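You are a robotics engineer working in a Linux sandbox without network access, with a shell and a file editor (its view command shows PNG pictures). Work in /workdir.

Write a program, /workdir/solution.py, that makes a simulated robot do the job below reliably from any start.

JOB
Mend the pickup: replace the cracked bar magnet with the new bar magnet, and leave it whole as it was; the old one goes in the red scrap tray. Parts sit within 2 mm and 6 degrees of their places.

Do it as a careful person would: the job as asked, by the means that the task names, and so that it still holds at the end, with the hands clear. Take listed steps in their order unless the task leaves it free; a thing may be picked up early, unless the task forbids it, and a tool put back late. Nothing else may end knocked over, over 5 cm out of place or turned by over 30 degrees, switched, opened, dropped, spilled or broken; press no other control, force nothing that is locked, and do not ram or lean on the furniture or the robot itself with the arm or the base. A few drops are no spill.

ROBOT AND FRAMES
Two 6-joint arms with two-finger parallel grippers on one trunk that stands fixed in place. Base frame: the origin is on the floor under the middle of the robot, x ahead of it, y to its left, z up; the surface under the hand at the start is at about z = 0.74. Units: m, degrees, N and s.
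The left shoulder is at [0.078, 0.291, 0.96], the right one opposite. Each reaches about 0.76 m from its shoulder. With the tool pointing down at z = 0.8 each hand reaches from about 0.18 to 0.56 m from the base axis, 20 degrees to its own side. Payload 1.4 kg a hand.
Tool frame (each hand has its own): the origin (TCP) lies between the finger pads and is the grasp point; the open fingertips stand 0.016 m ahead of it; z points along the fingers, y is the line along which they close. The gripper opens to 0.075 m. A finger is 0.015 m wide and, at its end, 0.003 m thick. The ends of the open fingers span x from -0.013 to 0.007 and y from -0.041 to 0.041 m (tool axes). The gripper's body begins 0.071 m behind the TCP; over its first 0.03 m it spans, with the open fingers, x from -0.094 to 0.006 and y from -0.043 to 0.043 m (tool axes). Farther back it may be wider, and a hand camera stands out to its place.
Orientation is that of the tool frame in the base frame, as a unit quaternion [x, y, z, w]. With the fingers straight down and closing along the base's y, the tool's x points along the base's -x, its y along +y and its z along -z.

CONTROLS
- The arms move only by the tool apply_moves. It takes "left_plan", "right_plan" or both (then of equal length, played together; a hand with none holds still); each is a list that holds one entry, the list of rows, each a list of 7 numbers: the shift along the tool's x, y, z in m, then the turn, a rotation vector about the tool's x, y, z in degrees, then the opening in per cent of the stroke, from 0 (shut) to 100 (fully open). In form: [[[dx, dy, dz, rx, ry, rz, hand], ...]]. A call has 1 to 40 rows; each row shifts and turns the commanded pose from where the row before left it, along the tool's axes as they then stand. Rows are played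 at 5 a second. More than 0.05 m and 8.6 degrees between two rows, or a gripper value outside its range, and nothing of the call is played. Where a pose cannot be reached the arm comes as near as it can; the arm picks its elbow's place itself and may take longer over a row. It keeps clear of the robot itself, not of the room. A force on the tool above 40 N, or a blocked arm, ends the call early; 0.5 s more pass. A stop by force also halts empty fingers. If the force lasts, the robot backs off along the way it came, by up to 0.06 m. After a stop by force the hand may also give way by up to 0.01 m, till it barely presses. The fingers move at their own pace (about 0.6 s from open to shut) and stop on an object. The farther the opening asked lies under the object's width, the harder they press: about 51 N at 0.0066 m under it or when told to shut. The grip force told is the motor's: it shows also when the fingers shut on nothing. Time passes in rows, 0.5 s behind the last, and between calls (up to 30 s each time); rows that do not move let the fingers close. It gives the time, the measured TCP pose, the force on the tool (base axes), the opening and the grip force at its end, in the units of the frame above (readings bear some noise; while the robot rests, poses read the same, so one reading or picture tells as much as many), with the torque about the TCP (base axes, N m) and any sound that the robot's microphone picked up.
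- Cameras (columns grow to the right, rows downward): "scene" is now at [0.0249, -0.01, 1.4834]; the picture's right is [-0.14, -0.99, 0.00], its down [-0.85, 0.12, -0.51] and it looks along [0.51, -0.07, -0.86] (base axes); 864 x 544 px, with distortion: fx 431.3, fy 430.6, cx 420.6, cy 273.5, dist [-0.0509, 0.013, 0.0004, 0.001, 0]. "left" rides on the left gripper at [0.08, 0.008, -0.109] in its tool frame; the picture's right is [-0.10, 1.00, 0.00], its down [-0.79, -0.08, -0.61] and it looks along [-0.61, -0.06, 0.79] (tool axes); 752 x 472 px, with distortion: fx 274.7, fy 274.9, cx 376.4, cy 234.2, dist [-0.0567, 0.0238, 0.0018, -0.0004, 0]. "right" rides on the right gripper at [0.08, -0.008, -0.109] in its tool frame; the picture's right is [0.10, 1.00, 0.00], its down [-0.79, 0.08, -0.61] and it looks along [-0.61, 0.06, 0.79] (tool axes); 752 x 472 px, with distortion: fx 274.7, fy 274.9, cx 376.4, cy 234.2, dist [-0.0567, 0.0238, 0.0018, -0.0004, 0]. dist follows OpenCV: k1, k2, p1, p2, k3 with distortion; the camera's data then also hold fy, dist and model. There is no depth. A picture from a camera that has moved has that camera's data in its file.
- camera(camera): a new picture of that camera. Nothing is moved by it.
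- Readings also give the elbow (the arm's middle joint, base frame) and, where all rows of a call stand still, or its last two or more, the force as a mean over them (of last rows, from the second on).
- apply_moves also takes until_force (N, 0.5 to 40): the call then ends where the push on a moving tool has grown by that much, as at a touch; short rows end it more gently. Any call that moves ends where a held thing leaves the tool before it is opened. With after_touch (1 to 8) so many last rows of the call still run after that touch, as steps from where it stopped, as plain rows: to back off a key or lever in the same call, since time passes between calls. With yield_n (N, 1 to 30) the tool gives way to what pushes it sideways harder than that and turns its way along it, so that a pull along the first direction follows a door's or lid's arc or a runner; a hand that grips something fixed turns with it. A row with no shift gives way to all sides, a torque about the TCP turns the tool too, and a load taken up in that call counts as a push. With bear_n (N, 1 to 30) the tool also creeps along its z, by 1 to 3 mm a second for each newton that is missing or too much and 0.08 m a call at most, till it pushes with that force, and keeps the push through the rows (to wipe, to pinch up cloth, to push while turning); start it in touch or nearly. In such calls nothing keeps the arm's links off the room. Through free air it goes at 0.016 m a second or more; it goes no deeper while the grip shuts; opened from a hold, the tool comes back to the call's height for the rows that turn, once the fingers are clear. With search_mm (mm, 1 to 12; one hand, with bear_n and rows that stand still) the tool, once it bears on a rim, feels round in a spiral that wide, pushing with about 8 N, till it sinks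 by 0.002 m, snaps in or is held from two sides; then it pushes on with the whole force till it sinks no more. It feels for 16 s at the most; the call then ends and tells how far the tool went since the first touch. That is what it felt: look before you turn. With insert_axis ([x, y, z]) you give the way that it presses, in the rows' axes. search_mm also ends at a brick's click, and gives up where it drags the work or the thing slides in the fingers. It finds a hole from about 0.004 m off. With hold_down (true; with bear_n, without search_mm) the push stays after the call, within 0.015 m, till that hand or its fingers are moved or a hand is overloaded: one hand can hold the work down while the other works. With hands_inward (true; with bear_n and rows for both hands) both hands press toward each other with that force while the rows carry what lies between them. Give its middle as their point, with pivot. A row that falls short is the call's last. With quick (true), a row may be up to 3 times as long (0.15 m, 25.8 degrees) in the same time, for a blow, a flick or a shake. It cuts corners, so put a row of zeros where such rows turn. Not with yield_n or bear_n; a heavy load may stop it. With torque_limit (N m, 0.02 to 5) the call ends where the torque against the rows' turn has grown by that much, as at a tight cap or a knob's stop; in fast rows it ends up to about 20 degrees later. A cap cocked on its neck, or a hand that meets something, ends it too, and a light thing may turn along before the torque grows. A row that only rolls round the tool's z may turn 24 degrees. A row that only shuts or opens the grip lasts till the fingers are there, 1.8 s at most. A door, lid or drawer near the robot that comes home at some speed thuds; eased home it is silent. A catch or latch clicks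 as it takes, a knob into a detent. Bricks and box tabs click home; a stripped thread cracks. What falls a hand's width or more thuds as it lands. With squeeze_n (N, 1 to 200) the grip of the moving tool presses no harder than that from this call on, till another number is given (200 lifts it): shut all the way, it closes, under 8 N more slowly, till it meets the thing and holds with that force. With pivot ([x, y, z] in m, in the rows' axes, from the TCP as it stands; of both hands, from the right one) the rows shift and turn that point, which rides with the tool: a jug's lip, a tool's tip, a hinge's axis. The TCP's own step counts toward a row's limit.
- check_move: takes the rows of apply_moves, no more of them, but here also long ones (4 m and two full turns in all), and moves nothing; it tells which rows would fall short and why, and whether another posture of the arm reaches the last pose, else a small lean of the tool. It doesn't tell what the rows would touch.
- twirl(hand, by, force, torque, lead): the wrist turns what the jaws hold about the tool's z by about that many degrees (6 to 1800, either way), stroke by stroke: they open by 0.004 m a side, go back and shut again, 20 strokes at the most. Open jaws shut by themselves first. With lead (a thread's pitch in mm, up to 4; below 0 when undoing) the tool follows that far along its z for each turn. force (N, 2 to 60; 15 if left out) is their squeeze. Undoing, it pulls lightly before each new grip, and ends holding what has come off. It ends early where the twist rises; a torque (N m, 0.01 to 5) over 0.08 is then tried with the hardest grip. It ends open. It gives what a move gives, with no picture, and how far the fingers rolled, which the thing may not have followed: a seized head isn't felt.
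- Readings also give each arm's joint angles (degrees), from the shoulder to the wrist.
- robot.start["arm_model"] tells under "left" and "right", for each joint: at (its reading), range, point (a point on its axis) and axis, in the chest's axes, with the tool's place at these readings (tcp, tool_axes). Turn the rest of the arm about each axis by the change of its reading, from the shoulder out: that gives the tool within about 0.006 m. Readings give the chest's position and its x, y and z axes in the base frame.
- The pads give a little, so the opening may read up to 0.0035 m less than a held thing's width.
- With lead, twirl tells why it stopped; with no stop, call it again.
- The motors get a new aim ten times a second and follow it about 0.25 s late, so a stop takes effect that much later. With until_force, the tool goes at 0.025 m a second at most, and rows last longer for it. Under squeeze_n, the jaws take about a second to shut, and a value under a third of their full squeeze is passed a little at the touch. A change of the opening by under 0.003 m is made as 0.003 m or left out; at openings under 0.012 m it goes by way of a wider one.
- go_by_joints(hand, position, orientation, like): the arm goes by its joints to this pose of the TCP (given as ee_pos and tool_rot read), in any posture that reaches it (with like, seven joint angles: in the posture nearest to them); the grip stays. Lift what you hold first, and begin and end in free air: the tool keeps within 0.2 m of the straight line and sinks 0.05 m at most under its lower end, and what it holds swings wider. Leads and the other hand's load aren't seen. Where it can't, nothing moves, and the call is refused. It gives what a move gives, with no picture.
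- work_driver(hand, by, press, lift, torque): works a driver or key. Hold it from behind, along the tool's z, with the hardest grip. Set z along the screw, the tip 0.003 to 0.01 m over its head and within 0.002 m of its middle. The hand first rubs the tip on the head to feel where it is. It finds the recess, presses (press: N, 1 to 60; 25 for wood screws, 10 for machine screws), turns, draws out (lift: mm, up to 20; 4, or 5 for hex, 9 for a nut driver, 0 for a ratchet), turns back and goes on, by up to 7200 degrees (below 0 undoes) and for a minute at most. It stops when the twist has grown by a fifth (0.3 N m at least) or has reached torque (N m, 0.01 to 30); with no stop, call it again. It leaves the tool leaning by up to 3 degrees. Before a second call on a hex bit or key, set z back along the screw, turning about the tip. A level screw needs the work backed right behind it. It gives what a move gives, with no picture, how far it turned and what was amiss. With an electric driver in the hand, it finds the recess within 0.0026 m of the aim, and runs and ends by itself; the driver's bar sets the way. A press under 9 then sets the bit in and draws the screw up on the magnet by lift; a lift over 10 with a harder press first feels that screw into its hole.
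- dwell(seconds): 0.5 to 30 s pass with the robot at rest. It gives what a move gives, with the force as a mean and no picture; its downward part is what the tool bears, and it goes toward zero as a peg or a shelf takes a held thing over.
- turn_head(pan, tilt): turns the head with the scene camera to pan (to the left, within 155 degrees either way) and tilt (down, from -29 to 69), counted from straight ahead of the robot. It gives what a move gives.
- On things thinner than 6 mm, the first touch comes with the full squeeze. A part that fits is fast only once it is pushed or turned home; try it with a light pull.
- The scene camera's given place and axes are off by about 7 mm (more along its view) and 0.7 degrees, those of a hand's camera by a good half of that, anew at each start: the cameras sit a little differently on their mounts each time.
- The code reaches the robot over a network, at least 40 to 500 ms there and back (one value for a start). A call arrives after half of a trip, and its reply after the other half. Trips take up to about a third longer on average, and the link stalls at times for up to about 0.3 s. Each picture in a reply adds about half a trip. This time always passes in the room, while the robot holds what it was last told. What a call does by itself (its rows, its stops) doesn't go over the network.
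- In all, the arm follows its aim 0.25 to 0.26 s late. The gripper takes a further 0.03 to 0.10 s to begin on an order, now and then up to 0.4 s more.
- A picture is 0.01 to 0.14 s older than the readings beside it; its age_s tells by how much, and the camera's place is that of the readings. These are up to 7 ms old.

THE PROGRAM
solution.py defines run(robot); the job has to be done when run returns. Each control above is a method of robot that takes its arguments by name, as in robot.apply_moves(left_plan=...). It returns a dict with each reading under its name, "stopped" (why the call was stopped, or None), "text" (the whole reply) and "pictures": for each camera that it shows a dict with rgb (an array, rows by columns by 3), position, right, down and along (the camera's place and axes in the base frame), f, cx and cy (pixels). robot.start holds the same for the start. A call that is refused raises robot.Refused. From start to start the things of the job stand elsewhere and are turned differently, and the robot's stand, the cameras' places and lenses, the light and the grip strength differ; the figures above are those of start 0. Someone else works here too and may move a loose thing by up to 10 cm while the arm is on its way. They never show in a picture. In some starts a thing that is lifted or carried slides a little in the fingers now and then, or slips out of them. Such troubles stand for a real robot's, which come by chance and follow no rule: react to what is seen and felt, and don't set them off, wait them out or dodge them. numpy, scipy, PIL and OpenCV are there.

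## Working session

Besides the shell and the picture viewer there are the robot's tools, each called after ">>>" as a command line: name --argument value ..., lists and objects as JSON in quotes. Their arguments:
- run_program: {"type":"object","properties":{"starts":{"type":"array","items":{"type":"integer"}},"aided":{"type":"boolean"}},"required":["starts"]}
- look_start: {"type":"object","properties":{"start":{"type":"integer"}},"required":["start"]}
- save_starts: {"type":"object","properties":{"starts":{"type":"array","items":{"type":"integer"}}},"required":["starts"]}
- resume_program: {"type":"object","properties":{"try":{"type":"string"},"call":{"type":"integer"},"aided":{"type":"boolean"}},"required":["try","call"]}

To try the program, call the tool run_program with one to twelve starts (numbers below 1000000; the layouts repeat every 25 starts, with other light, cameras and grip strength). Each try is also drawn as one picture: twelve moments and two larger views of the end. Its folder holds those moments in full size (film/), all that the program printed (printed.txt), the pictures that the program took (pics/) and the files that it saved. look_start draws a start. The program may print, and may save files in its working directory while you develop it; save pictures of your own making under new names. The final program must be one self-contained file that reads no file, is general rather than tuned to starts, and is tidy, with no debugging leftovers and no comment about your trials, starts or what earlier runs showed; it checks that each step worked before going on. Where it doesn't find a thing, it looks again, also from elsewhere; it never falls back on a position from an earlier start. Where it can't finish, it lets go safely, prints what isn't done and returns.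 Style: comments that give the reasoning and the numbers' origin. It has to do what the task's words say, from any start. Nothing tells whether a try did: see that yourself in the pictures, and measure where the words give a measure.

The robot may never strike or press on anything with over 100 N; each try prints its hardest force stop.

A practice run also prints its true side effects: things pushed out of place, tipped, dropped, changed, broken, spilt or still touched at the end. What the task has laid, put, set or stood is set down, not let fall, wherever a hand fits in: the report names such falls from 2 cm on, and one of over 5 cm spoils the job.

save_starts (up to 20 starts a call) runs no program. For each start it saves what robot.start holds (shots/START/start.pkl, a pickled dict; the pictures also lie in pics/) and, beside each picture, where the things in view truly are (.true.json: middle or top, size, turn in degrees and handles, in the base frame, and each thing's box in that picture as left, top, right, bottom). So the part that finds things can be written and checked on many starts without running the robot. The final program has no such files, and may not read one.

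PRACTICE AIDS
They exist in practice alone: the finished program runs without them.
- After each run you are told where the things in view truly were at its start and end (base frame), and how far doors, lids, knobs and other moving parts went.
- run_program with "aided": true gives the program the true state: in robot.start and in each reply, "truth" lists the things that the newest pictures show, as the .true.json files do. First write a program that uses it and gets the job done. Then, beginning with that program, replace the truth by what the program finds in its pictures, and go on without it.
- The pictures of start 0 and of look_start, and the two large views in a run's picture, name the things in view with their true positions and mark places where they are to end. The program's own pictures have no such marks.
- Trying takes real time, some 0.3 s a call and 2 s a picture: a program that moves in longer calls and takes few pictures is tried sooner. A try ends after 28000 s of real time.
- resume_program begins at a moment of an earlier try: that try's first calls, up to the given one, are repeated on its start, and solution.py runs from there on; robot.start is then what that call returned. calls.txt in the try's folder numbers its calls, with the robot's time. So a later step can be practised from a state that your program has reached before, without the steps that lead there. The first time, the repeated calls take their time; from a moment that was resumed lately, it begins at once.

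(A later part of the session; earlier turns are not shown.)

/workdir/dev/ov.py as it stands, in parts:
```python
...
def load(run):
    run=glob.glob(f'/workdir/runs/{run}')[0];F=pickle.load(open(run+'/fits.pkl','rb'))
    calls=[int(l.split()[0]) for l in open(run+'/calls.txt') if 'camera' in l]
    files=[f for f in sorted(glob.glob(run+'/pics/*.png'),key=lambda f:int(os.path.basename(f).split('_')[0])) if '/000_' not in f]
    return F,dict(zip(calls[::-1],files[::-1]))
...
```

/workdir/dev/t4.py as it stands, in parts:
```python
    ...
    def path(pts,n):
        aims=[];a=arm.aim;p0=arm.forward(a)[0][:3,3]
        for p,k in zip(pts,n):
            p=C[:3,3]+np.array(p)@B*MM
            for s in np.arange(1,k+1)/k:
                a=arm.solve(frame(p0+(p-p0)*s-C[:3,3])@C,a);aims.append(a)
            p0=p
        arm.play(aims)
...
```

```bash
cd /workdir && cat src/e_survey.py
```

```text
# ---------------------------------------------------------------- things on the table, by their colours

class Survey:
    """A picture, sorted by colour and searched for things that lie on the table."""

    CELL = 2 * MM
    ORIGIN = np.array([0.05, -0.6])  # the map covers all that the arms can reach
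    SIZE = (450, 650)
    CELLS = np.indices(SIZE).reshape(2, -1).T * CELL + ORIGIN

    def __init__(self, picture, whole_table=False):
        self.picture = picture
        red, green, blue = cv2.split(cv2.GaussianBlur(picture.rgb, (0, 0), 0.7) + 4)
        warmth, yellow, light = np.log(2 * red / (green + blue)), np.log(green / blue), red + green + blue
        # The teal table top fills most of the space before the robot; other colours are taken against it.
        grid = np.mgrid[:picture.size[0]:6, :picture.size[1]:6].reshape(2, -1).T
        outward = (np.abs(picture.on_level(grid, TABLE) - (0.48, 0.05)) / (0.18, 0.35)).max(1)
        ahead = tuple(grid[outward < max(1, np.percentile(outward, 3))].T[::-1])
        warmth = warmth - np.percentile(warmth[ahead], 20)
        yellow = yellow - np.median(yellow[ahead][warmth[ahead] < 0.1])
        self.light = light = light / np.median(light[ahead][warmth[ahead] < 0.1])
        # In warmth, grey then lies at 0.3 to 0.45, cream at 0.5 to 0.6, the board's wood at 0.8 and red at 1.1.
        self.bare = (warmth < 0.15) & (light > 0.3) & (light < 1.7)
        self.other = ~self.bare
        if whole_table:  # then the room round it is left out
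            self.other &= self.filled(cv2.convexHull(cv2.findNonZero(self.largest(self.bare).astype(np.uint8))))
        self.solid = self.other & (warmth > 0.24)  # unlike the table in deep shade
        self.red = self.other & (warmth > 0.65) & (yellow < 0.23)
        self.dull = self.other & ~self.red
        self.copper = self.dull & (warmth > 0.95)
        plain = self.other & (warmth < 0.69)
        self.cream = plain & ((yellow > 0.17) | (red > 254))  # overexposed, it turns white
        self.grey = plain & (~self.cream | (light < 0.6) & (yellow < 0.25))  # rust is as yellow, but darker
        self.tint = warmth + yellow  # under 0.36 for the new magnet, over 0.48 for the rusty one
        self.unclaimed = np.ones(light.shape, bool)
        for shape, pose, margin in picture.in_front:
            self.claim(shape, pose, 1 + int(margin * picture.focal[0] / norm((pose - picture.pose)[:3, 3])))

    @staticmethod
    def largest(mask):
        mask = cv2.morphologyEx(mask.astype(np.uint8), cv2.MORPH_OPEN, np.ones((5, 5)))
        _, labels, stats, _ = cv2.connectedComponentsWithStats(mask, connectivity=4)
        return labels == 1 + stats[1:, cv2.CC_STAT_AREA].argmax()

    def pixels(self, pose, points):
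        """The rows and columns at which these points show."""
        return tuple(np.clip(self.picture.project(pose, points).round(), 0, self.picture.size - 1).astype(int).T[::-1])

    def filled(self, outline, grow=0):
        inside = cv2.fillConvexPoly(np.zeros(self.light.shape, np.uint8), outline, 1)
        return cv2.dilate(inside, np.ones((2 * grow + 1,) * 2)) > 0

    def silhouette(self, corners, pose, grow=0):
        pixels = np.clip(self.picture.project(pose, corners).round(), -1e4, 1e4)
        return self.filled(cv2.convexHull(pixels.astype(np.int32)), grow)

    def colour(self, name):
        if name == "bobbin":
            return self.grey & (self.light < 0.85) | self.copper
        if name == CRACKED:  # where the light falls on its rust, that is like cream in the shade
            return self.colour(NEW) | self.cream & (self.light < 0.95)
        return self.cream if name == "cover" else self.grey & (self.light < 1.15)

    def claim(self, shape, pose, grow=1):
        for low, high, _ in shape.pieces:
            self.unclaimed &= ~self.silhouette(np.r_[low, high], pose, grow)

    def along(self, values, pose, shape):
        """The values along the middle line of a part's top."""
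        return values[self.pixels(pose, np.linspace((-0.022, 0, shape.size[2]), (0.022, 0, shape.size[2]), 60))]

    def poles_show(self, cover):
        """Whether pole screws fill the cover's holes; they are half as bright as its top, empty holes a tenth."""
        holes, top = (self.light[self.pixels(cover, np.array([(x, y, 22) for x, _ in POLES]) * MM)] for y in (0, 7))
        return np.median(holes / top) > 0.2

    def from_above(self, mask, height=0.0):
        """A mask of the picture as a map (rows along x, columns along y) at a height over the table."""
        pixels = self.picture.project(np.eye(4), np.c_[self.CELLS, np.full(len(self.CELLS), TABLE + height)])
        return cv2.remap(mask.astype(np.float32), pixels.reshape(*self.SIZE, 2).astype(np.float32), None,
                         cv2.INTER_LINEAR)

    def patches(self, mask, half_x, half_y, height, count, near=None):
        """The poses at which an oblong of this size is best filled by the mask, with the table round it."""
        filled = self.from_above(mask & self.unclaimed, height)
        empty = self.from_above(self.bare + 0.6 * (self.other & ~mask), height)
        reach = int((np.hypot(half_x, half_y) + 0.02) / self.CELL)
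        x, y = np.mgrid[-reach:reach + 1, -reach:reach + 1] * self.CELL
        best, yaws = np.zeros(self.SIZE), np.zeros(self.SIZE)
        for yaw in np.arange(-180, 0, 6) * DEG:
            out = np.maximum(np.abs(x * np.cos(yaw) + y * np.sin(yaw)) - half_x,
                             np.abs(y * np.cos(yaw) - x * np.sin(yaw)) - half_y)
            inside, around = out < 0, (out > 0.004) & (out < 0.014)
            score = (cv2.filter2D(filled, -1, inside / inside.sum())
                     * (0.2 + 0.8 * cv2.filter2D(empty, -1, around / around.sum())))
            yaws[score > best] = yaw
            best = np.maximum(best, score)
        if near is not None:
            best *= (norm(self.CELLS - near, axis=1) < 0.12).reshape(self.SIZE)
        found = []
        while len(found) < count and best.max() > 0.25:
            cell = np.unravel_index(best.argmax(), self.SIZE)
            found.append((flat(*(self.ORIGIN + np.multiply(cell, self.CELL)), yaws[cell]), best.max()))
            cv2.circle(best, (int(cell[1]), int(cell[0])), int(half_x / self.CELL), 0, -1)
        return found

    def find(self, shape, mask, least=0.55):
        """The pose of an upright thing of this shape and colour, or None; its pixels then count as taken."""
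        half_x, half_y, height = shape.size
        doubt = spread(8, 6, 0.5, 0.2, 0.2, 4)
        if shape is LEAFLET:  # only the strip along its front foot lies near the table
            half_y, height, doubt = 0.02, 0, spread(12, 12, 5, 0.4, 0.4, 2)
        best, best_merit = None, 0
        for pose, fill in self.patches(mask, half_x, half_y, min(height, 0.03) / 2, 3):
            if pose[:2, 1] @ pose[:2, 3] < 0:  # y is to point away from the robot
                pose = turned(pose, 2)
            pose, match = self.picture.locate(shape, pose, doubt, 30)
            shown = self.picture.shows(pose, shape.points).mean()  # a scrap of an outline fits almost anywhere
            if match > least and shown > 0.4 and match * fill > best_merit:
                best, best_merit = levelled(pose), match * fill
        if best is not None:
            self.claim(shape, best)
        return best

    def overlap(self, shape, pose, mask):
        """The shares of the shape's silhouette, and of a band round it, that the mask covers."""
        inside, near, far = (self.silhouette(shape.corners, pose, grow) & self.unclaimed for grow in (0, 2, 7))
        return [mask[area].sum() / (1 + area.sum()) for area in (inside, far & ~near)]

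    def fallen(self, name, mask, near, settled):
        """Guesses at a part that has fallen: which way up it lies, its pose, and how well that fits.

        An outline hardly tells a part's tilt and distance, so these are taken from how it would come to rest."""
        starts = [(UPRIGHT, 0), (ON_SIDE, 0), (ON_SIDE, 2), (UPSIDE_DOWN, 0)][:len(PARTS[name]) + 1]
        for spot, _ in self.patches(mask, *PARTS[name][UPRIGHT].size[:2], 0.015, 3, near):
            for way, quarters in starts:
                shape, level = PARTS[name][way], turned(spot, quarters)
                for doubt in spread(9, 9, 1.5, 1, 1, 7), spread(3.6, 3.6, 0.6, 0.4, 0.4, 3):
                    level, match = self.picture.locate(shape.close, level, doubt, 20)
                fits = [(levelled(level), match)]
                for pose in turned(spot, quarters), level:
                    for doubt in spread(9, 9, 5, 8, 8, 10), spread(4, 4, 2, 4, 4, 4), spread(2, 2, 1, 2, 2, 2):
                        pose, match = self.picture.locate(shape.close, settled(shape, pose), doubt, 20)
                    fits.append((pose, match))
                for pose, match in fits:
                    inside, around = self.overlap(shape, pose, mask)
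                    yield way, pose, pose is fits[0][0], match * inside * (1 - around / 2)
```

>>> run_program --starts '[350,351,352,353,354,355,356,357,358,359,360,361]'

```text
start 350: the program ran to its end; ended at 511 s after 233 calls; force stops 0; side effects: none; picture: runs/097_start350/film.png
truly, at the start (base frame, m): new bar magnet middle [0.382, 0.03, 0.743], turned 75.0 degrees; wound bobbin middle [0.495, 0.08, 0.782], turned -90.0 degrees; pickup cover middle [0.495, 0.08, 0.779], turned -90.0 degrees; red scrap tray top [0.505, -0.21, 0.744], turned -90.0 degrees; magnet rest middle [0.425, -0.09, 0.744], turned -90.0 degrees; red scrap tray middle [0.505, -0.21, 0.752], turned -90.0 degrees; pickup leaflet middle [0.678, 0.198, 0.873], turned -88.0 degrees
truly, at the end (base frame, m): wound bobbin middle [0.495, 0.08, 0.782], turned -89.0 degrees; pickup cover middle [0.495, 0.08, 0.779], turned -89.0 degrees; cracked bar magnet middle [0.506, -0.209, 0.747], turned -180.0 degrees; red scrap tray top [0.505, -0.211, 0.744], turned -90.0 degrees; red scrap tray middle [0.505, -0.211, 0.752], turned -90.0 degrees; magnet rest middle [0.425, -0.09, 0.744], turned -90.0 degrees
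Done: the new magnet is in the pickup, and the cracked one is in the scrap tray.

start 351: the program ran to its end; ended at 596 s after 270 calls; force stops 0; side effects: none; picture: runs/097_start351/film.png
truly, at the start (base frame, m): new bar magnet middle [0.523, 0.129, 0.743], turned 166.0 degrees; wound bobbin middle [0.545, 0.23, 0.782], turned -90.0 degrees; pickup cover middle [0.545, 0.23, 0.779], turned -90.0 degrees; red scrap tray top [0.555, -0.06, 0.744], turned -90.0 degrees; magnet rest middle [0.475, 0.06, 0.744], turned -90.0 degrees; red scrap tray middle [0.555, -0.06, 0.752], turned -90.0 degrees; pickup leaflet middle [0.718, 0.386, 0.873], turned -97.0 degrees
truly, at the end (base frame, m): wound bobbin middle [0.546, 0.23, 0.782], turned -90.0 degrees; pickup cover middle [0.545, 0.23, 0.779], turned -90.0 degrees; cracked bar magnet middle [0.555, -0.059, 0.747], turned 0.0 degrees; red scrap tray top [0.555, -0.06, 0.744], turned -90.0 degrees
Done: the new magnet is in the pickup, and the cracked one is in the scrap tray.

start 352: the program ran to its end; ended at 517 s after 261 calls; force stops 0; side effects: none; picture: runs/097_start352/film.png
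truly, at the start (base frame, m): new bar magnet middle [0.452, 0.205, 0.743], turned -75.0 degrees; wound bobbin middle [0.545, 0.13, 0.782], turned -90.0 degrees; pickup cover middle [0.545, 0.13, 0.779], turned -90.0 degrees; red scrap tray top [0.555, -0.16, 0.744], turned -90.0 degrees; magnet rest middle [0.475, -0.04, 0.744], turned -90.0 degrees; red scrap tray middle [0.555, -0.16, 0.752], turned -90.0 degrees; pickup leaflet middle [0.72, 0.269, 0.873], turned -83.0 degrees
truly, at the end (base frame, m): wound bobbin middle [0.545, 0.13, 0.782], turned -90.0 degrees; pickup cover middle [0.545, 0.13, 0.779], turned -89.0 degrees; cracked bar magnet middle [0.555, -0.16, 0.747], turned 0.0 degrees; red scrap tray top [0.555, -0.163, 0.744], turned -90.0 degrees
Done: the new magnet is in the pickup, and the cracked one is in the scrap tray.

start 353: the program ran to its end; ended at 497 s after 261 calls; force stops 0; side effects: none; picture: runs/097_start353/film.png
truly, at the start (base frame, m): new bar magnet middle [0.404, 0.084, 0.743], turned 59.0 degrees; wound bobbin middle [0.545, 0.13, 0.782], turned -90.0 degrees; pickup cover middle [0.545, 0.13, 0.779], turned -90.0 degrees; red scrap tray top [0.555, -0.16, 0.744], turned -90.0 degrees; magnet rest middle [0.475, -0.04, 0.744], turned -90.0 degrees; red scrap tray middle [0.555, -0.16, 0.752], turned -90.0 degrees; pickup leaflet middle [0.735, 0.264, 0.873], turned -91.0 degrees
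truly, at the end (base frame, m): wound bobbin middle [0.545, 0.131, 0.782], turned -90.0 degrees; pickup cover middle [0.545, 0.13, 0.779], turned -90.0 degrees; cracked bar magnet middle [0.561, -0.16, 0.747], turned 1.0 degrees; red scrap tray top [0.558, -0.16, 0.744], turned -90.0 degrees
Done: the new magnet is in the pickup, and the cracked one is in the scrap tray.

start 354: the program ran to its end; ended at 474 s after 259 calls; force stops 0; side effects: none; picture: runs/097_start354/film.png
truly, at the start (base frame, m): new bar magnet middle [0.449, 0.122, 0.743], turned 120.0 degrees; wound bobbin middle [0.545, 0.18, 0.782], turned -90.0 degrees; pickup cover middle [0.545, 0.18, 0.779], turned -90.0 degrees; red scrap tray top [0.555, -0.11, 0.744], turned -90.0 degrees; magnet rest middle [0.475, 0.01, 0.744], turned -90.0 degrees; red scrap tray middle [0.555, -0.11, 0.752], turned -90.0 degrees; pickup leaflet middle [0.739, 0.333, 0.873], turned -92.0 degrees
truly, at the end (base frame, m): wound bobbin middle [0.545, 0.18, 0.782], turned -89.0 degrees; pickup cover middle [0.545, 0.18, 0.779], turned -90.0 degrees; cracked bar magnet middle [0.557, -0.107, 0.747], turned -180.0 degrees; red scrap tray top [0.555, -0.11, 0.744], turned -90.0 degrees
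Done: the new magnet is in the pickup, and the cracked one is in the scrap tray.

start 355: the program ran to its end; ended at 490 s after 283 calls; force stops 0; side effects: none; picture: runs/097_start355/film.png
truly, at the start (base frame, m): new bar magnet middle [0.401, 0.052, 0.743], turned 112.0 degrees; wound bobbin middle [0.545, 0.18, 0.782], turned -90.0 degrees; pickup cover middle [0.545, 0.18, 0.779], turned -90.0 degrees; red scrap tray top [0.555, -0.11, 0.744], turned -90.0 degrees; magnet rest middle [0.475, 0.01, 0.744], turned -90.0 degrees; red scrap tray middle [0.555, -0.11, 0.752], turned -90.0 degrees; pickup leaflet middle [0.748, 0.276, 0.873], turned -90.0 degrees
truly, at the end (base frame, m): wound bobbin middle [0.545, 0.18, 0.782], turned -90.0 degrees; pickup cover middle [0.545, 0.18, 0.779], turned -90.0 degrees; cracked bar magnet middle [0.556, -0.107, 0.747], turned 1.0 degrees; red scrap tray top [0.556, -0.112, 0.744], turned -90.0 degrees
Done: the new magnet is in the pickup, and the cracked one is in the scrap tray.

start 356: the program ran to its end; ended at 520 s after 258 calls; force stops 0; side effects: none; picture: runs/097_start356/film.png
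truly, at the start (base frame, m): new bar magnet middle [0.35, 0.196, 0.743], turned 58.0 degrees; wound bobbin middle [0.495, 0.18, 0.782], turned -90.0 degrees; pickup cover middle [0.495, 0.18, 0.779], turned -90.0 degrees; red scrap tray top [0.505, -0.11, 0.744], turned -90.0 degrees; magnet rest middle [0.425, 0.01, 0.744], turned -90.0 degrees; red scrap tray middle [0.505, -0.11, 0.752], turned -90.0 degrees; pickup leaflet middle [0.66, 0.283, 0.873], turned -94.0 degrees
truly, at the end (base frame, m): wound bobbin middle [0.495, 0.18, 0.782], turned -90.0 degrees; pickup cover middle [0.495, 0.18, 0.779], turned -90.0 degrees; cracked bar magnet middle [0.512, -0.106, 0.747], turned -179.0 degrees; red scrap tray top [0.505, -0.11, 0.744], turned -90.0 degrees; red scrap tray middle [0.505, -0.11, 0.752], turned -90.0 degrees
Done: the new magnet is in the pickup, and the cracked one is in the scrap tray.

start 357: the program ran to its end; ended at 510 s after 233 calls; force stops 0; side effects: none; picture: runs/097_start357/film.png
truly, at the start (base frame, m): new bar magnet middle [0.359, -0.141, 0.743], turned -127.0 degrees; wound bobbin middle [0.495, 0.08, 0.782], turned -90.0 degrees; pickup cover middle [0.495, 0.08, 0.779], turned -90.0 degrees; red scrap tray top [0.505, -0.21, 0.744], turned -90.0 degrees; magnet rest middle [0.425, -0.09, 0.744], turned -90.0 degrees; red scrap tray middle [0.505, -0.21, 0.752], turned -90.0 degrees
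truly, at the end (base frame, m): wound bobbin middle [0.495, 0.08, 0.782], turned -90.0 degrees; pickup cover middle [0.495, 0.08, 0.779], turned -90.0 degrees; cracked bar magnet middle [0.509, -0.21, 0.747], turned -180.0 degrees; red scrap tray top [0.505, -0.21, 0.744], turned -90.0 degrees; red scrap tray middle [0.505, -0.21, 0.752], turned -90.0 degrees; magnet rest middle [0.425, -0.09, 0.744], turned -90.0 degrees
Done: the new magnet is in the pickup, and the cracked one is in the scrap tray.

start 358: the program ran to its end; ended at 548 s after 236 calls; force stops 0; side effects: none; picture: runs/097_start358/film.png
truly, at the start (base frame, m): new bar magnet middle [0.544, 0.181, 0.743], turned 138.0 degrees; wound bobbin middle [0.495, 0.08, 0.782], turned -90.0 degrees; pickup cover middle [0.495, 0.08, 0.779], turned -90.0 degrees; red scrap tray top [0.505, -0.21, 0.744], turned -90.0 degrees; magnet rest middle [0.425, -0.09, 0.744], turned -90.0 degrees; red scrap tray middle [0.505, -0.21, 0.752], turned -90.0 degrees
truly, at the end (base frame, m): wound bobbin middle [0.495, 0.08, 0.782], turned -90.0 degrees; pickup cover middle [0.495, 0.08, 0.779], turned -90.0 degrees; cracked bar magnet middle [0.508, -0.211, 0.747], turned -179.0 degrees; red scrap tray top [0.506, -0.214, 0.744], turned -90.0 degrees; red scrap tray middle [0.506, -0.214, 0.752], turned -90.0 degrees; magnet rest middle [0.425, -0.09, 0.744], turned -90.0 degrees
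Done: the new magnet is in the pickup, and the cracked one is in the scrap tray.

start 359: the program ran to its end; ended at 537 s after 280 calls; force stops 0; side effects: none; picture: runs/097_start359/film.png
truly, at the start (base frame, m): new bar magnet middle [0.54, 0.029, 0.743], turned 33.0 degrees; wound bobbin middle [0.495, 0.13, 0.782], turned -90.0 degrees; pickup cover middle [0.495, 0.13, 0.779], turned -90.0 degrees; red scrap tray top [0.505, -0.16, 0.744], turned -90.0 degrees; magnet rest middle [0.425, -0.04, 0.744], turned -90.0 degrees; red scrap tray middle [0.505, -0.16, 0.752], turned -90.0 degrees; pickup leaflet middle [0.684, 0.294, 0.873], turned -92.0 degrees
truly, at the end (base frame, m): wound bobbin middle [0.495, 0.13, 0.782], turned -90.0 degrees; pickup cover middle [0.495, 0.13, 0.779], turned -90.0 degrees; cracked bar magnet middle [0.512, -0.159, 0.747], turned 0.0 degrees; red scrap tray top [0.505, -0.16, 0.744], turned -90.0 degrees; red scrap tray middle [0.505, -0.16, 0.752], turned -90.0 degrees
Done: the new magnet is in the pickup, and the cracked one is in the scrap tray.

start 360: the program ran to its end; ended at 538 s after 289 calls; force stops 0; side effects: none; picture: runs/097_start360/film.png
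truly, at the start (base frame, m): new bar magnet middle [0.453, 0.052, 0.743], turned -169.0 degrees; wound bobbin middle [0.545, 0.13, 0.782], turned -90.0 degrees; pickup cover middle [0.545, 0.13, 0.779], turned -90.0 degrees; red scrap tray top [0.555, -0.16, 0.744], turned -90.0 degrees; magnet rest middle [0.475, -0.04, 0.744], turned -90.0 degrees; red scrap tray middle [0.555, -0.16, 0.752], turned -90.0 degrees
truly, at the end (base frame, m): wound bobbin middle [0.546, 0.13, 0.782], turned -90.0 degrees; pickup cover middle [0.545, 0.13, 0.779], turned -89.0 degrees; cracked bar magnet middle [0.556, -0.158, 0.747], turned 1.0 degrees; red scrap tray top [0.555, -0.16, 0.744], turned -90.0 degrees
Done: the new magnet is in the pickup, and the cracked one is in the scrap tray.

start 361: the program ran to its end; ended at 512 s after 262 calls; force stops 0; side effects: none; picture: runs/097_start361/film.png
truly, at the start (base frame, m): new bar magnet middle [0.358, 0.087, 0.743], turned 107.0 degrees; wound bobbin middle [0.495, 0.18, 0.782], turned -90.0 degrees; pickup cover middle [0.495, 0.18, 0.779], turned -90.0 degrees; red scrap tray top [0.505, -0.11, 0.744], turned -90.0 degrees; magnet rest middle [0.425, 0.01, 0.744], turned -90.0 degrees; red scrap tray middle [0.505, -0.11, 0.752], turned -90.0 degrees
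truly, at the end (base frame, m): wound bobbin middle [0.495, 0.18, 0.782], turned -90.0 degrees; pickup cover middle [0.495, 0.18, 0.779], turned -90.0 degrees; cracked bar magnet middle [0.51, -0.109, 0.747], turned 0.0 degrees; red scrap tray top [0.505, -0.11, 0.744], turned -90.0 degrees; pickup leaflet middle [0.637, 0.329, 0.873], turned -87.0 degrees
Done: the new magnet is in the pickup, and the cracked one is in the scrap tray.
```

>>> run_program --starts '[362,363,364,365,366,367,368,369,370,371,372,373]'

```text
start 362: the program ran to its end; ended at 548 s after 304 calls; force stops 0; side effects: none; picture: runs/098_start362/film.png
truly, at the start (base frame, m): new bar magnet middle [0.384, -0.119, 0.743], turned -163.0 degrees; wound bobbin middle [0.495, 0.13, 0.782], turned -90.0 degrees; pickup cover middle [0.495, 0.13, 0.779], turned -90.0 degrees; red scrap tray top [0.505, -0.16, 0.744], turned -90.0 degrees; magnet rest middle [0.425, -0.04, 0.744], turned -90.0 degrees; red scrap tray middle [0.505, -0.16, 0.752], turned -90.0 degrees
truly, at the end (base frame, m): wound bobbin middle [0.496, 0.13, 0.782], turned -90.0 degrees; pickup cover middle [0.495, 0.13, 0.779], turned -90.0 degrees; cracked bar magnet middle [0.506, -0.156, 0.747], turned 180.0 degrees; red scrap tray top [0.507, -0.16, 0.744], turned -90.0 degrees; red scrap tray middle [0.507, -0.16, 0.752], turned -90.0 degrees; magnet rest middle [0.425, -0.04, 0.744], turned -90.0 degrees
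Done: the new magnet is in the pickup, and the cracked one is in the scrap tray.

start 363: the program ran to its end; ended at 572 s after 283 calls; force stops 0; side effects: none; picture: runs/098_start363/film.png
truly, at the start (base frame, m): new bar magnet middle [0.458, 0.241, 0.743], turned -157.0 degrees; wound bobbin middle [0.545, 0.18, 0.782], turned -90.0 degrees; pickup cover middle [0.545, 0.18, 0.779], turned -90.0 degrees; red scrap tray top [0.555, -0.11, 0.744], turned -90.0 degrees; magnet rest middle [0.475, 0.01, 0.744], turned -90.0 degrees; red scrap tray middle [0.555, -0.11, 0.752], turned -90.0 degrees; pickup leaflet middle [0.716, 0.339, 0.873], turned -87.0 degrees
truly, at the end (base frame, m): wound bobbin middle [0.546, 0.18, 0.782], turned -90.0 degrees; pickup cover middle [0.545, 0.18, 0.779], turned -90.0 degrees; cracked bar magnet middle [0.555, -0.111, 0.747], turned 0.0 degrees; red scrap tray top [0.556, -0.113, 0.744], turned -90.0 degrees
Done: the new magnet is in the pickup, and the cracked one is in the scrap tray.

start 364: the program ran to its end; ended at 483 s after 262 calls; force stops 0; side effects: none; picture: runs/098_start364/film.png
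truly, at the start (base frame, m): new bar magnet middle [0.417, 0.087, 0.743], turned -116.0 degrees; wound bobbin middle [0.545, 0.23, 0.782], turned -90.0 degrees; pickup cover middle [0.545, 0.23, 0.779], turned -90.0 degrees; red scrap tray top [0.555, -0.06, 0.744], turned -90.0 degrees; magnet rest middle [0.475, 0.06, 0.744], turned -90.0 degrees; red scrap tray middle [0.555, -0.06, 0.752], turned -90.0 degrees; pickup leaflet middle [0.702, 0.362, 0.873], turned -86.0 degrees
truly, at the end (base frame, m): wound bobbin middle [0.545, 0.231, 0.782], turned -91.0 degrees; pickup cover middle [0.545, 0.23, 0.779], turned -90.0 degrees; cracked bar magnet middle [0.556, -0.058, 0.747], turned 0.0 degrees; red scrap tray top [0.555, -0.06, 0.744], turned -90.0 degrees
Done: the new magnet is in the pickup, and the cracked one is in the scrap tray.

start 365: the program ran to its end; ended at 576 s after 326 calls; force stops 0; side effects: none; picture: runs/098_start365/film.png
truly, at the start (base frame, m): new bar magnet middle [0.464, 0.058, 0.743], turned -39.0 degrees; wound bobbin middle [0.545, 0.13, 0.782], turned -90.0 degrees; pickup cover middle [0.545, 0.13, 0.779], turned -90.0 degrees; red scrap tray top [0.555, -0.16, 0.744], turned -90.0 degrees; magnet rest middle [0.475, -0.04, 0.744], turned -90.0 degrees; red scrap tray middle [0.555, -0.16, 0.752], turned -90.0 degrees
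truly, at the end (base frame, m): wound bobbin middle [0.546, 0.13, 0.782], turned -90.0 degrees; pickup cover middle [0.545, 0.13, 0.779], turned -90.0 degrees; cracked bar magnet middle [0.56, -0.158, 0.747], turned 1.0 degrees; red scrap tray top [0.555, -0.16, 0.744], turned -90.0 degrees
Done: the new magnet is in the pickup, and the cracked one is in the scrap tray.

start 366: the program ran to its end; ended at 476 s after 230 calls; force stops 0; side effects: none; picture: runs/098_start366/film.png
truly, at the start (base frame, m): new bar magnet middle [0.346, 0.155, 0.743], turned -98.0 degrees; wound bobbin middle [0.495, 0.18, 0.782], turned -90.0 degrees; pickup cover middle [0.495, 0.18, 0.779], turned -90.0 degrees; red scrap tray top [0.505, -0.11, 0.744], turned -90.0 degrees; magnet rest middle [0.425, 0.01, 0.744], turned -90.0 degrees; red scrap tray middle [0.505, -0.11, 0.752], turned -90.0 degrees; pickup leaflet middle [0.649, 0.246, 0.873], turned -92.0 degrees
truly, at the end (base frame, m): wound bobbin middle [0.494, 0.18, 0.782], turned -90.0 degrees; pickup cover middle [0.495, 0.18, 0.779], turned -90.0 degrees; cracked bar magnet middle [0.509, -0.112, 0.747], turned -45.0 degrees; red scrap tray top [0.505, -0.11, 0.744], turned -90.0 degrees; red scrap tray middle [0.505, -0.11, 0.752], turned -90.0 degrees
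Done: the new magnet is in the pickup, and the cracked one is in the scrap tray.

start 367: the program ran to its end; ended at 634 s after 285 calls; force stops 0; side effects: none; picture: runs/098_start367/film.png
truly, at the start (base frame, m): new bar magnet middle [0.569, 0.017, 0.743], turned 85.0 degrees; wound bobbin middle [0.495, 0.18, 0.782], turned -90.0 degrees; pickup cover middle [0.495, 0.18, 0.779], turned -90.0 degrees; red scrap tray top [0.505, -0.11, 0.744], turned -90.0 degrees; magnet rest middle [0.425, 0.01, 0.744], turned -90.0 degrees; red scrap tray middle [0.505, -0.11, 0.752], turned -90.0 degrees; pickup leaflet middle [0.673, 0.283, 0.873], turned -90.0 degrees
truly, at the end (base frame, m): wound bobbin middle [0.495, 0.18, 0.782], turned -90.0 degrees; pickup cover middle [0.495, 0.18, 0.779], turned -90.0 degrees; cracked bar magnet middle [0.506, -0.108, 0.747], turned 1.0 degrees; red scrap tray top [0.505, -0.11, 0.744], turned -90.0 degrees
Done: the new magnet is in the pickup, and the cracked one is in the scrap tray.

start 368: the program ran to its end; ended at 545 s after 297 calls; force stops 0; side effects: none; picture: runs/098_start368/film.png
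truly, at the start (base frame, m): new bar magnet middle [0.503, 0.016, 0.743], turned -116.0 degrees; wound bobbin middle [0.495, 0.13, 0.782], turned -90.0 degrees; pickup cover middle [0.495, 0.13, 0.779], turned -90.0 degrees; red scrap tray top [0.505, -0.16, 0.744], turned -90.0 degrees; magnet rest middle [0.425, -0.04, 0.744], turned -90.0 degrees; red scrap tray middle [0.505, -0.16, 0.752], turned -90.0 degrees; pickup leaflet middle [0.69, 0.246, 0.873], turned -90.0 degrees
truly, at the end (base frame, m): wound bobbin middle [0.495, 0.13, 0.782], turned -90.0 degrees; pickup cover middle [0.495, 0.13, 0.779], turned -90.0 degrees; cracked bar magnet middle [0.507, -0.16, 0.747], turned -179.0 degrees; red scrap tray top [0.505, -0.16, 0.744], turned -90.0 degrees; red scrap tray middle [0.505, -0.16, 0.752], turned -90.0 degrees; magnet rest middle [0.425, -0.04, 0.744], turned -90.0 degrees
Done: the new magnet is in the pickup, and the cracked one is in the scrap tray.

start 369: the program ran to its end; ended at 446 s after 235 calls; force stops 0; side effects: none; picture: runs/098_start369/film.png
truly, at the start (base frame, m): new bar magnet middle [0.37, -0.021, 0.743], turned -43.0 degrees; wound bobbin middle [0.495, 0.03, 0.782], turned -90.0 degrees; pickup cover middle [0.495, 0.03, 0.779], turned -90.0 degrees; red scrap tray top [0.463, -0.232, 0.744], turned -4.0 degrees; magnet rest middle [0.425, -0.14, 0.744], turned -90.0 degrees; red scrap tray middle [0.463, -0.232, 0.752], turned -4.0 degrees; pickup leaflet middle [0.641, 0.129, 0.873], turned -89.0 degrees
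truly, at the end (base frame, m): wound bobbin middle [0.495, 0.03, 0.782], turned -90.0 degrees; pickup cover middle [0.495, 0.03, 0.779], turned -90.0 degrees; cracked bar magnet middle [0.462, -0.229, 0.747], turned 132.0 degrees; red scrap tray top [0.463, -0.232, 0.744], turned -4.0 degrees; red scrap tray middle [0.463, -0.232, 0.752], turned -4.0 degrees; magnet rest middle [0.425, -0.14, 0.744], turned -90.0 degrees
Done: the new magnet is in the pickup, and the cracked one is in the scrap tray.

start 370: the program ran to its end; ended at 422 s after 232 calls; force stops 0; side effects: none; picture: runs/098_start370/film.png
truly, at the start (base frame, m): new bar magnet middle [0.377, 0.033, 0.743], turned 156.0 degrees; wound bobbin middle [0.495, 0.08, 0.782], turned -90.0 degrees; pickup cover middle [0.495, 0.08, 0.779], turned -90.0 degrees; red scrap tray top [0.505, -0.21, 0.744], turned -90.0 degrees; magnet rest middle [0.425, -0.09, 0.744], turned -90.0 degrees; red scrap tray middle [0.505, -0.21, 0.752], turned -90.0 degrees; pickup leaflet middle [0.651, 0.171, 0.873], turned -93.0 degrees
truly, at the end (base frame, m): wound bobbin middle [0.495, 0.08, 0.782], turned -90.0 degrees; pickup cover middle [0.495, 0.08, 0.779], turned -90.0 degrees; cracked bar magnet middle [0.506, -0.207, 0.747], turned 135.0 degrees; red scrap tray top [0.505, -0.21, 0.744], turned -90.0 degrees; red scrap tray middle [0.505, -0.21, 0.752], turned -90.0 degrees; magnet rest middle [0.425, -0.09, 0.744], turned -90.0 degrees
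Done: the new magnet is in the pickup, and the cracked one is in the scrap tray.

start 371: the program ran to its end; ended at 478 s after 256 calls; force stops 0; side effects: none; picture: runs/098_start371/film.png
truly, at the start (base frame, m): new bar magnet middle [0.467, 0.058, 0.743], turned -72.0 degrees; wound bobbin middle [0.545, 0.08, 0.782], turned -90.0 degrees; pickup cover middle [0.545, 0.08, 0.779], turned -90.0 degrees; red scrap tray top [0.498, -0.187, 0.744], turned 0.0 degrees; magnet rest middle [0.475, -0.09, 0.744], turned -90.0 degrees; red scrap tray middle [0.498, -0.187, 0.752], turned 0.0 degrees
truly, at the end (base frame, m): wound bobbin middle [0.545, 0.08, 0.782], turned -89.0 degrees; pickup cover middle [0.545, 0.08, 0.779], turned -89.0 degrees; cracked bar magnet middle [0.495, -0.188, 0.747], turned 90.0 degrees; red scrap tray top [0.498, -0.187, 0.744], turned 0.0 degrees; red scrap tray middle [0.498, -0.187, 0.752], turned 0.0 degrees
Done: the new magnet is in the pickup, and the cracked one is in the scrap tray.

start 372: the program ran to its end; ended at 716 s after 369 calls; force stops 0; side effects: none; picture: runs/098_start372/film.png
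truly, at the start (base frame, m): new bar magnet middle [0.555, -0.051, 0.743], turned -109.0 degrees; wound bobbin middle [0.545, 0.08, 0.782], turned -90.0 degrees; pickup cover middle [0.545, 0.08, 0.779], turned -90.0 degrees; red scrap tray top [0.486, -0.184, 0.744], turned -10.0 degrees; red scrap tray middle [0.486, -0.184, 0.752], turned -10.0 degrees; magnet rest middle [0.475, -0.09, 0.744], turned -90.0 degrees; pickup leaflet middle [0.698, 0.224, 0.873], turned -91.0 degrees
truly, at the end (base frame, m): wound bobbin middle [0.546, 0.08, 0.782], turned -90.0 degrees; pickup cover middle [0.545, 0.08, 0.779], turned -89.0 degrees; cracked bar magnet middle [0.487, -0.186, 0.747], turned 80.0 degrees; red scrap tray top [0.486, -0.184, 0.744], turned -10.0 degrees; red scrap tray middle [0.486, -0.184, 0.752], turned -10.0 degrees; magnet rest middle [0.475, -0.09, 0.744], turned -90.0 degrees
Done: the new magnet is in the pickup, and the cracked one is in the scrap tray.

start 373: the program ran to its end; ended at 479 s after 264 calls; force stops 0; side effects: none; picture: runs/098_start373/film.png
truly, at the start (base frame, m): new bar magnet middle [0.511, -0.033, 0.743], turned 159.0 degrees; wound bobbin middle [0.545, 0.08, 0.782], turned -90.0 degrees; pickup cover middle [0.545, 0.08, 0.779], turned -90.0 degrees; red scrap tray top [0.48, -0.187, 0.744], turned 176.0 degrees; magnet rest middle [0.475, -0.09, 0.744], turned -90.0 degrees; red scrap tray middle [0.48, -0.187, 0.752], turned 176.0 degrees; pickup leaflet middle [0.709, 0.151, 0.873], turned -96.0 degrees
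truly, at the end (base frame, m): wound bobbin middle [0.545, 0.08, 0.782], turned -90.0 degrees; pickup cover middle [0.545, 0.08, 0.779], turned -89.0 degrees; cracked bar magnet middle [0.479, -0.19, 0.747], turned 86.0 degrees; red scrap tray top [0.48, -0.187, 0.744], turned 176.0 degrees; red scrap tray middle [0.48, -0.187, 0.752], turned 176.0 degrees; magnet rest middle [0.475, -0.09, 0.744], turned -90.0 degrees
Done: the new magnet is in the pickup, and the cracked one is in the scrap tray.
```

View /workdir/runs/097_start358/film.png

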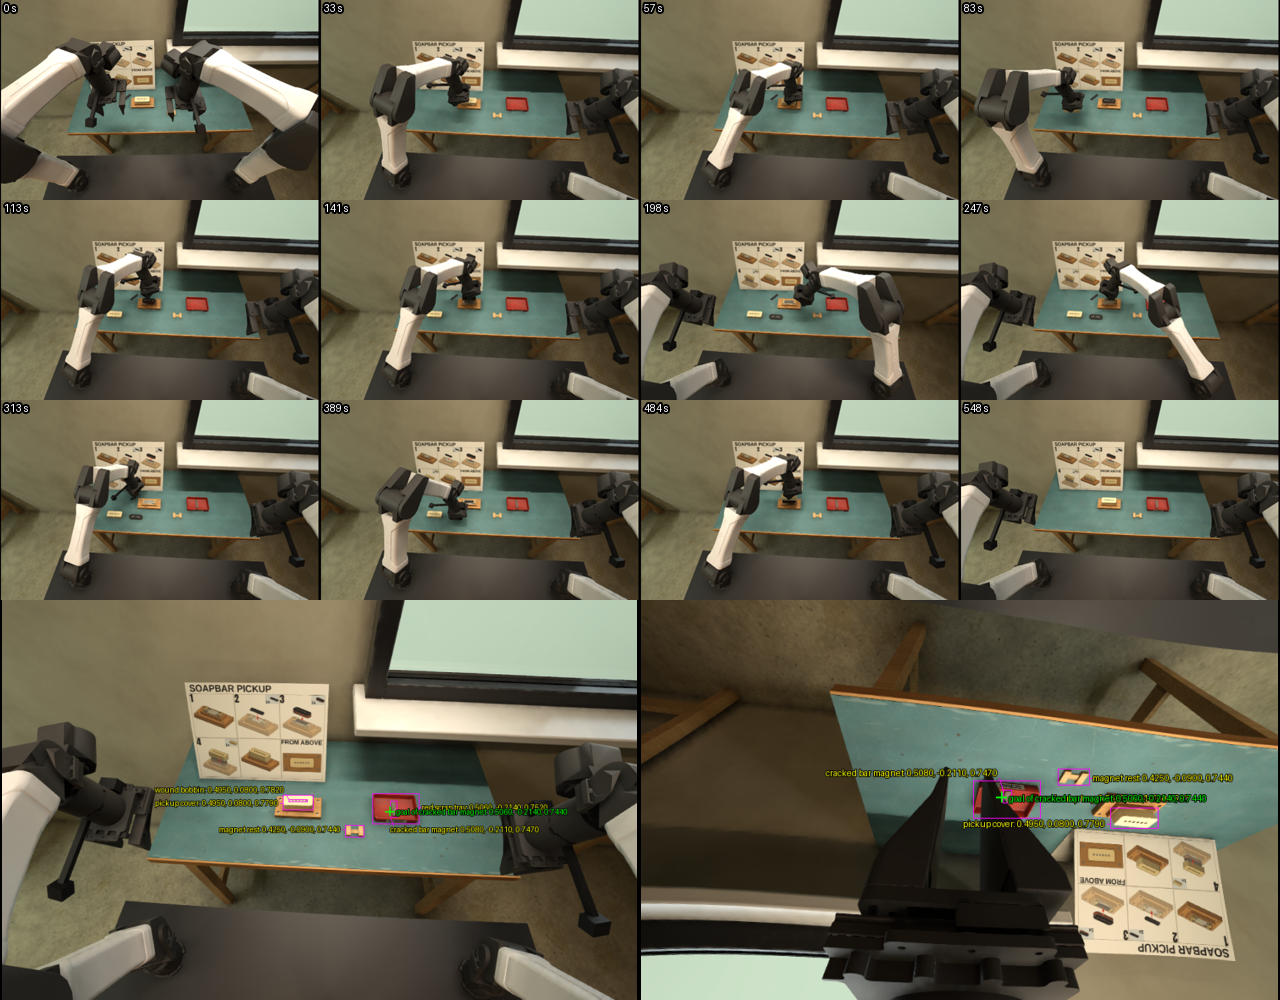

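```bash
cd /workdir && cat src/*.py | cmp - solution.py && cmp solution.py runs/098_start373/solution.py && cmp solution.py runs/097_start350/solution.py && echo same; cat runs/098_start373/pics/000_left.json | head -c 700; echo; cat > /tmp/chk.py <<'E'
import glob,json,cv2,numpy as np,os,re
P={0:(.495,.08),1:(.545,.23),2:(.545,.13),3:(.545,.13),4:(.545,.18),5:(.545,.18),6:(.495,.18),7:(.495,.08),8:(.495,.08),9:(.495,.13),10:(.545,.13),11:(.495,.18),12:(.495,.13),13:(.545,.18),14:(.545,.23),15:(.545,.13),16:(.495,.18),17:(.495,.18),18:(.495,.13),19:(.495,.03),20:(.495,.08),21:(.545,.08),22:(.545,.08),23:(.545,.08)}
tiles=[]
for d in sorted(glob.glob('runs/09[78]_start*')):
    s=int(d.split('start')[1]);pk=np.array([*P[s%25],.775]);visits=[];last=False;scenes=[]
    for f in sorted(glob.glob(d+'/pics/*.png')):
        n=os.path.basename(f)
        if n.startswith('000'):continue
        if 'scene' in n:scenes.append(n[:3]);last=False;continue
        j=json.load(open(f[:-4]+'.json'));R=np.array([j['right'],j['down'],j['along']]);c=np.array(j['position'])
        tcp=c+R.T@np.array([0,-.0033,.135]);near=np.linalg.norm((tcp-pk)[:2])<.06
        if near:
            if not last:visits.append([])
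            visits[-1].append((f,R@(pk-c),j))
        last=near
    print(s,'head looks',scenes,'visits',[len(v) for v in visits])
    f,p,j=visits[-3][-1];u,v=(p[:2]/p[2]*j['f']+(j['cx'],j['cy'])).astype(int)
    im=cv2.copyMakeBorder(cv2.imread(f),200,200,200,200,0)[v+200-90:v+200+90,u+200-75:u+200+75]
    im=cv2.resize(im,None,fx=1.3,fy=1.3,interpolation=cv2.INTER_CUBIC);cv2.putText(im,str(s),(2,14),0,.5,(0,255,255),1);tiles.append(im)
cv2.imwrite('pics/seated24.png',np.vstack([np.hstack(tiles[k:k+8]) for k in(0,8,16)]))
E
python3 /tmp/chk.py
```

```text
same
{"position": [0.2151, 0.1643, 1.0823], "right": [0.099, 0.9949, -0.0189], "down": [0.7813, -0.0659, 0.6206], "along": [0.6162, -0.0763, -0.7839], "f": 274.7, "cx": 376.4, "cy": 234.2, "fy": 274.9, "dist": [-0.0567, 0.0238, 0.0018, -0.0004, 0], "model": "radial", "age_s": 0.044}
350 head looks ['005', '273'] visits [8, 8, 5, 6, 7, 9]
351 head looks ['005', '311'] visits [7, 9, 6, 9, 9, 8]
352 head looks ['005', '302'] visits [6, 8, 5, 7, 17, 5]
353 head looks ['005', '299'] visits [6, 8, 6, 6, 8, 8]
354 head looks ['005', '298'] visits [7, 6, 6, 10, 6, 10]
355 head looks ['005', '321'] visits [8, 9, 8, 8, 14, 7]
356 head looks ['005', '297'] visits [8, 7, 6, 8, 8, 7]
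357 head looks ['005', '273'] visits [7, 7, 8, 11, 6, 6]
358 head looks ['005', '278'] visits [7, 7, 5, 7, 7, 6]
359 head looks ['005', '319'] visits [7, 8, 6, 9, 6, 6]
360 head looks ['005', '270', '329'] visits [8, 8, 6, 7, 6, 7]
361 head looks ['005', '301'] visits [7, 7, 6, 7, 10, 8]
362 head looks ['005', '345'] visits [7, 9, 6, 7, 8, 11]
363 head looks ['005', '326'] visits [9, 7, 6, 6, 6, 20]
364 head looks ['005', '302'] visits [7, 7, 6, 8, 11, 7]
365 head looks ['005', '081', '271', '368'] visits [8, 8, 7, 8, 13, 5, 10]
366 head looks ['005', '270'] visits [8, 9, 6, 7, 6, 8]
367 head looks ['005', '329'] visits [7, 7, 6, 9, 7, 7]
368 head looks ['005', '288', '338'] visits [7, 9, 6, 7, 9, 8]
369 head looks ['005', '274'] visits [8, 9, 6, 8, 5, 8]
370 head looks ['006', '268'] visits [8, 8, 8, 7, 7, 10]
371 head looks ['005', '211', '295'] visits [7, 6, 6, 7, 7, 6]
372 head looks ['005', '416'] visits [7, 12, 7, 8, 23, 8]
373 head looks ['005', '303'] visits [11, 6, 6, 5, 10, 7]
```

View /workdir/pics/seated24.png

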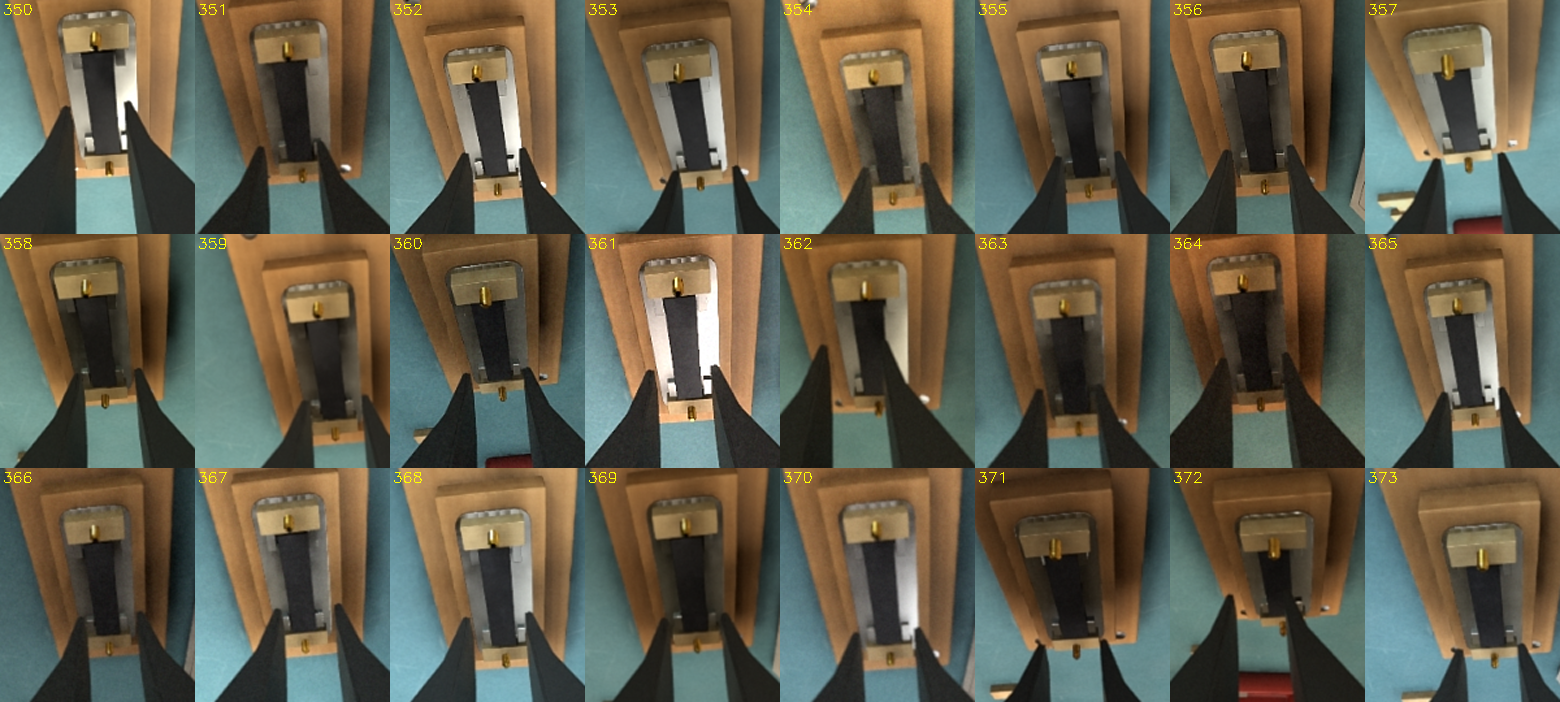

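```bash
cd /workdir && cat > /tmp/chk2.py <<'E'
import glob,cv2,numpy as np,os
rows=[]
for s,n in((360,270),(365,81),(365,271),(368,288),(371,211)):
    d=glob.glob(f'runs/09[78]_start{s}')[0];fs=sorted(glob.glob(d+'/pics/*.png'));k=[i for i,f in enumerate(fs) if os.path.basename(f).startswith('%03d_scene'%n)][0]
    row=[]
    for f in fs[k-3:k+2]:
        im=cv2.imread(f)
        im=im[130:400,230:630] if 'scene' in f else im[20:400,96:656]
        im=cv2.resize(im,(330,224),interpolation=cv2.INTER_AREA);cv2.putText(im,f'{s} {os.path.basename(f)[:-4]}',(2,14),0,.5,(0,255,255),1);row.append(im)
    rows.append(np.hstack(row))
cv2.imwrite('pics/recover5.png',np.vstack(rows))
E
python3 /tmp/chk2.py
```

```text
(no output)
```

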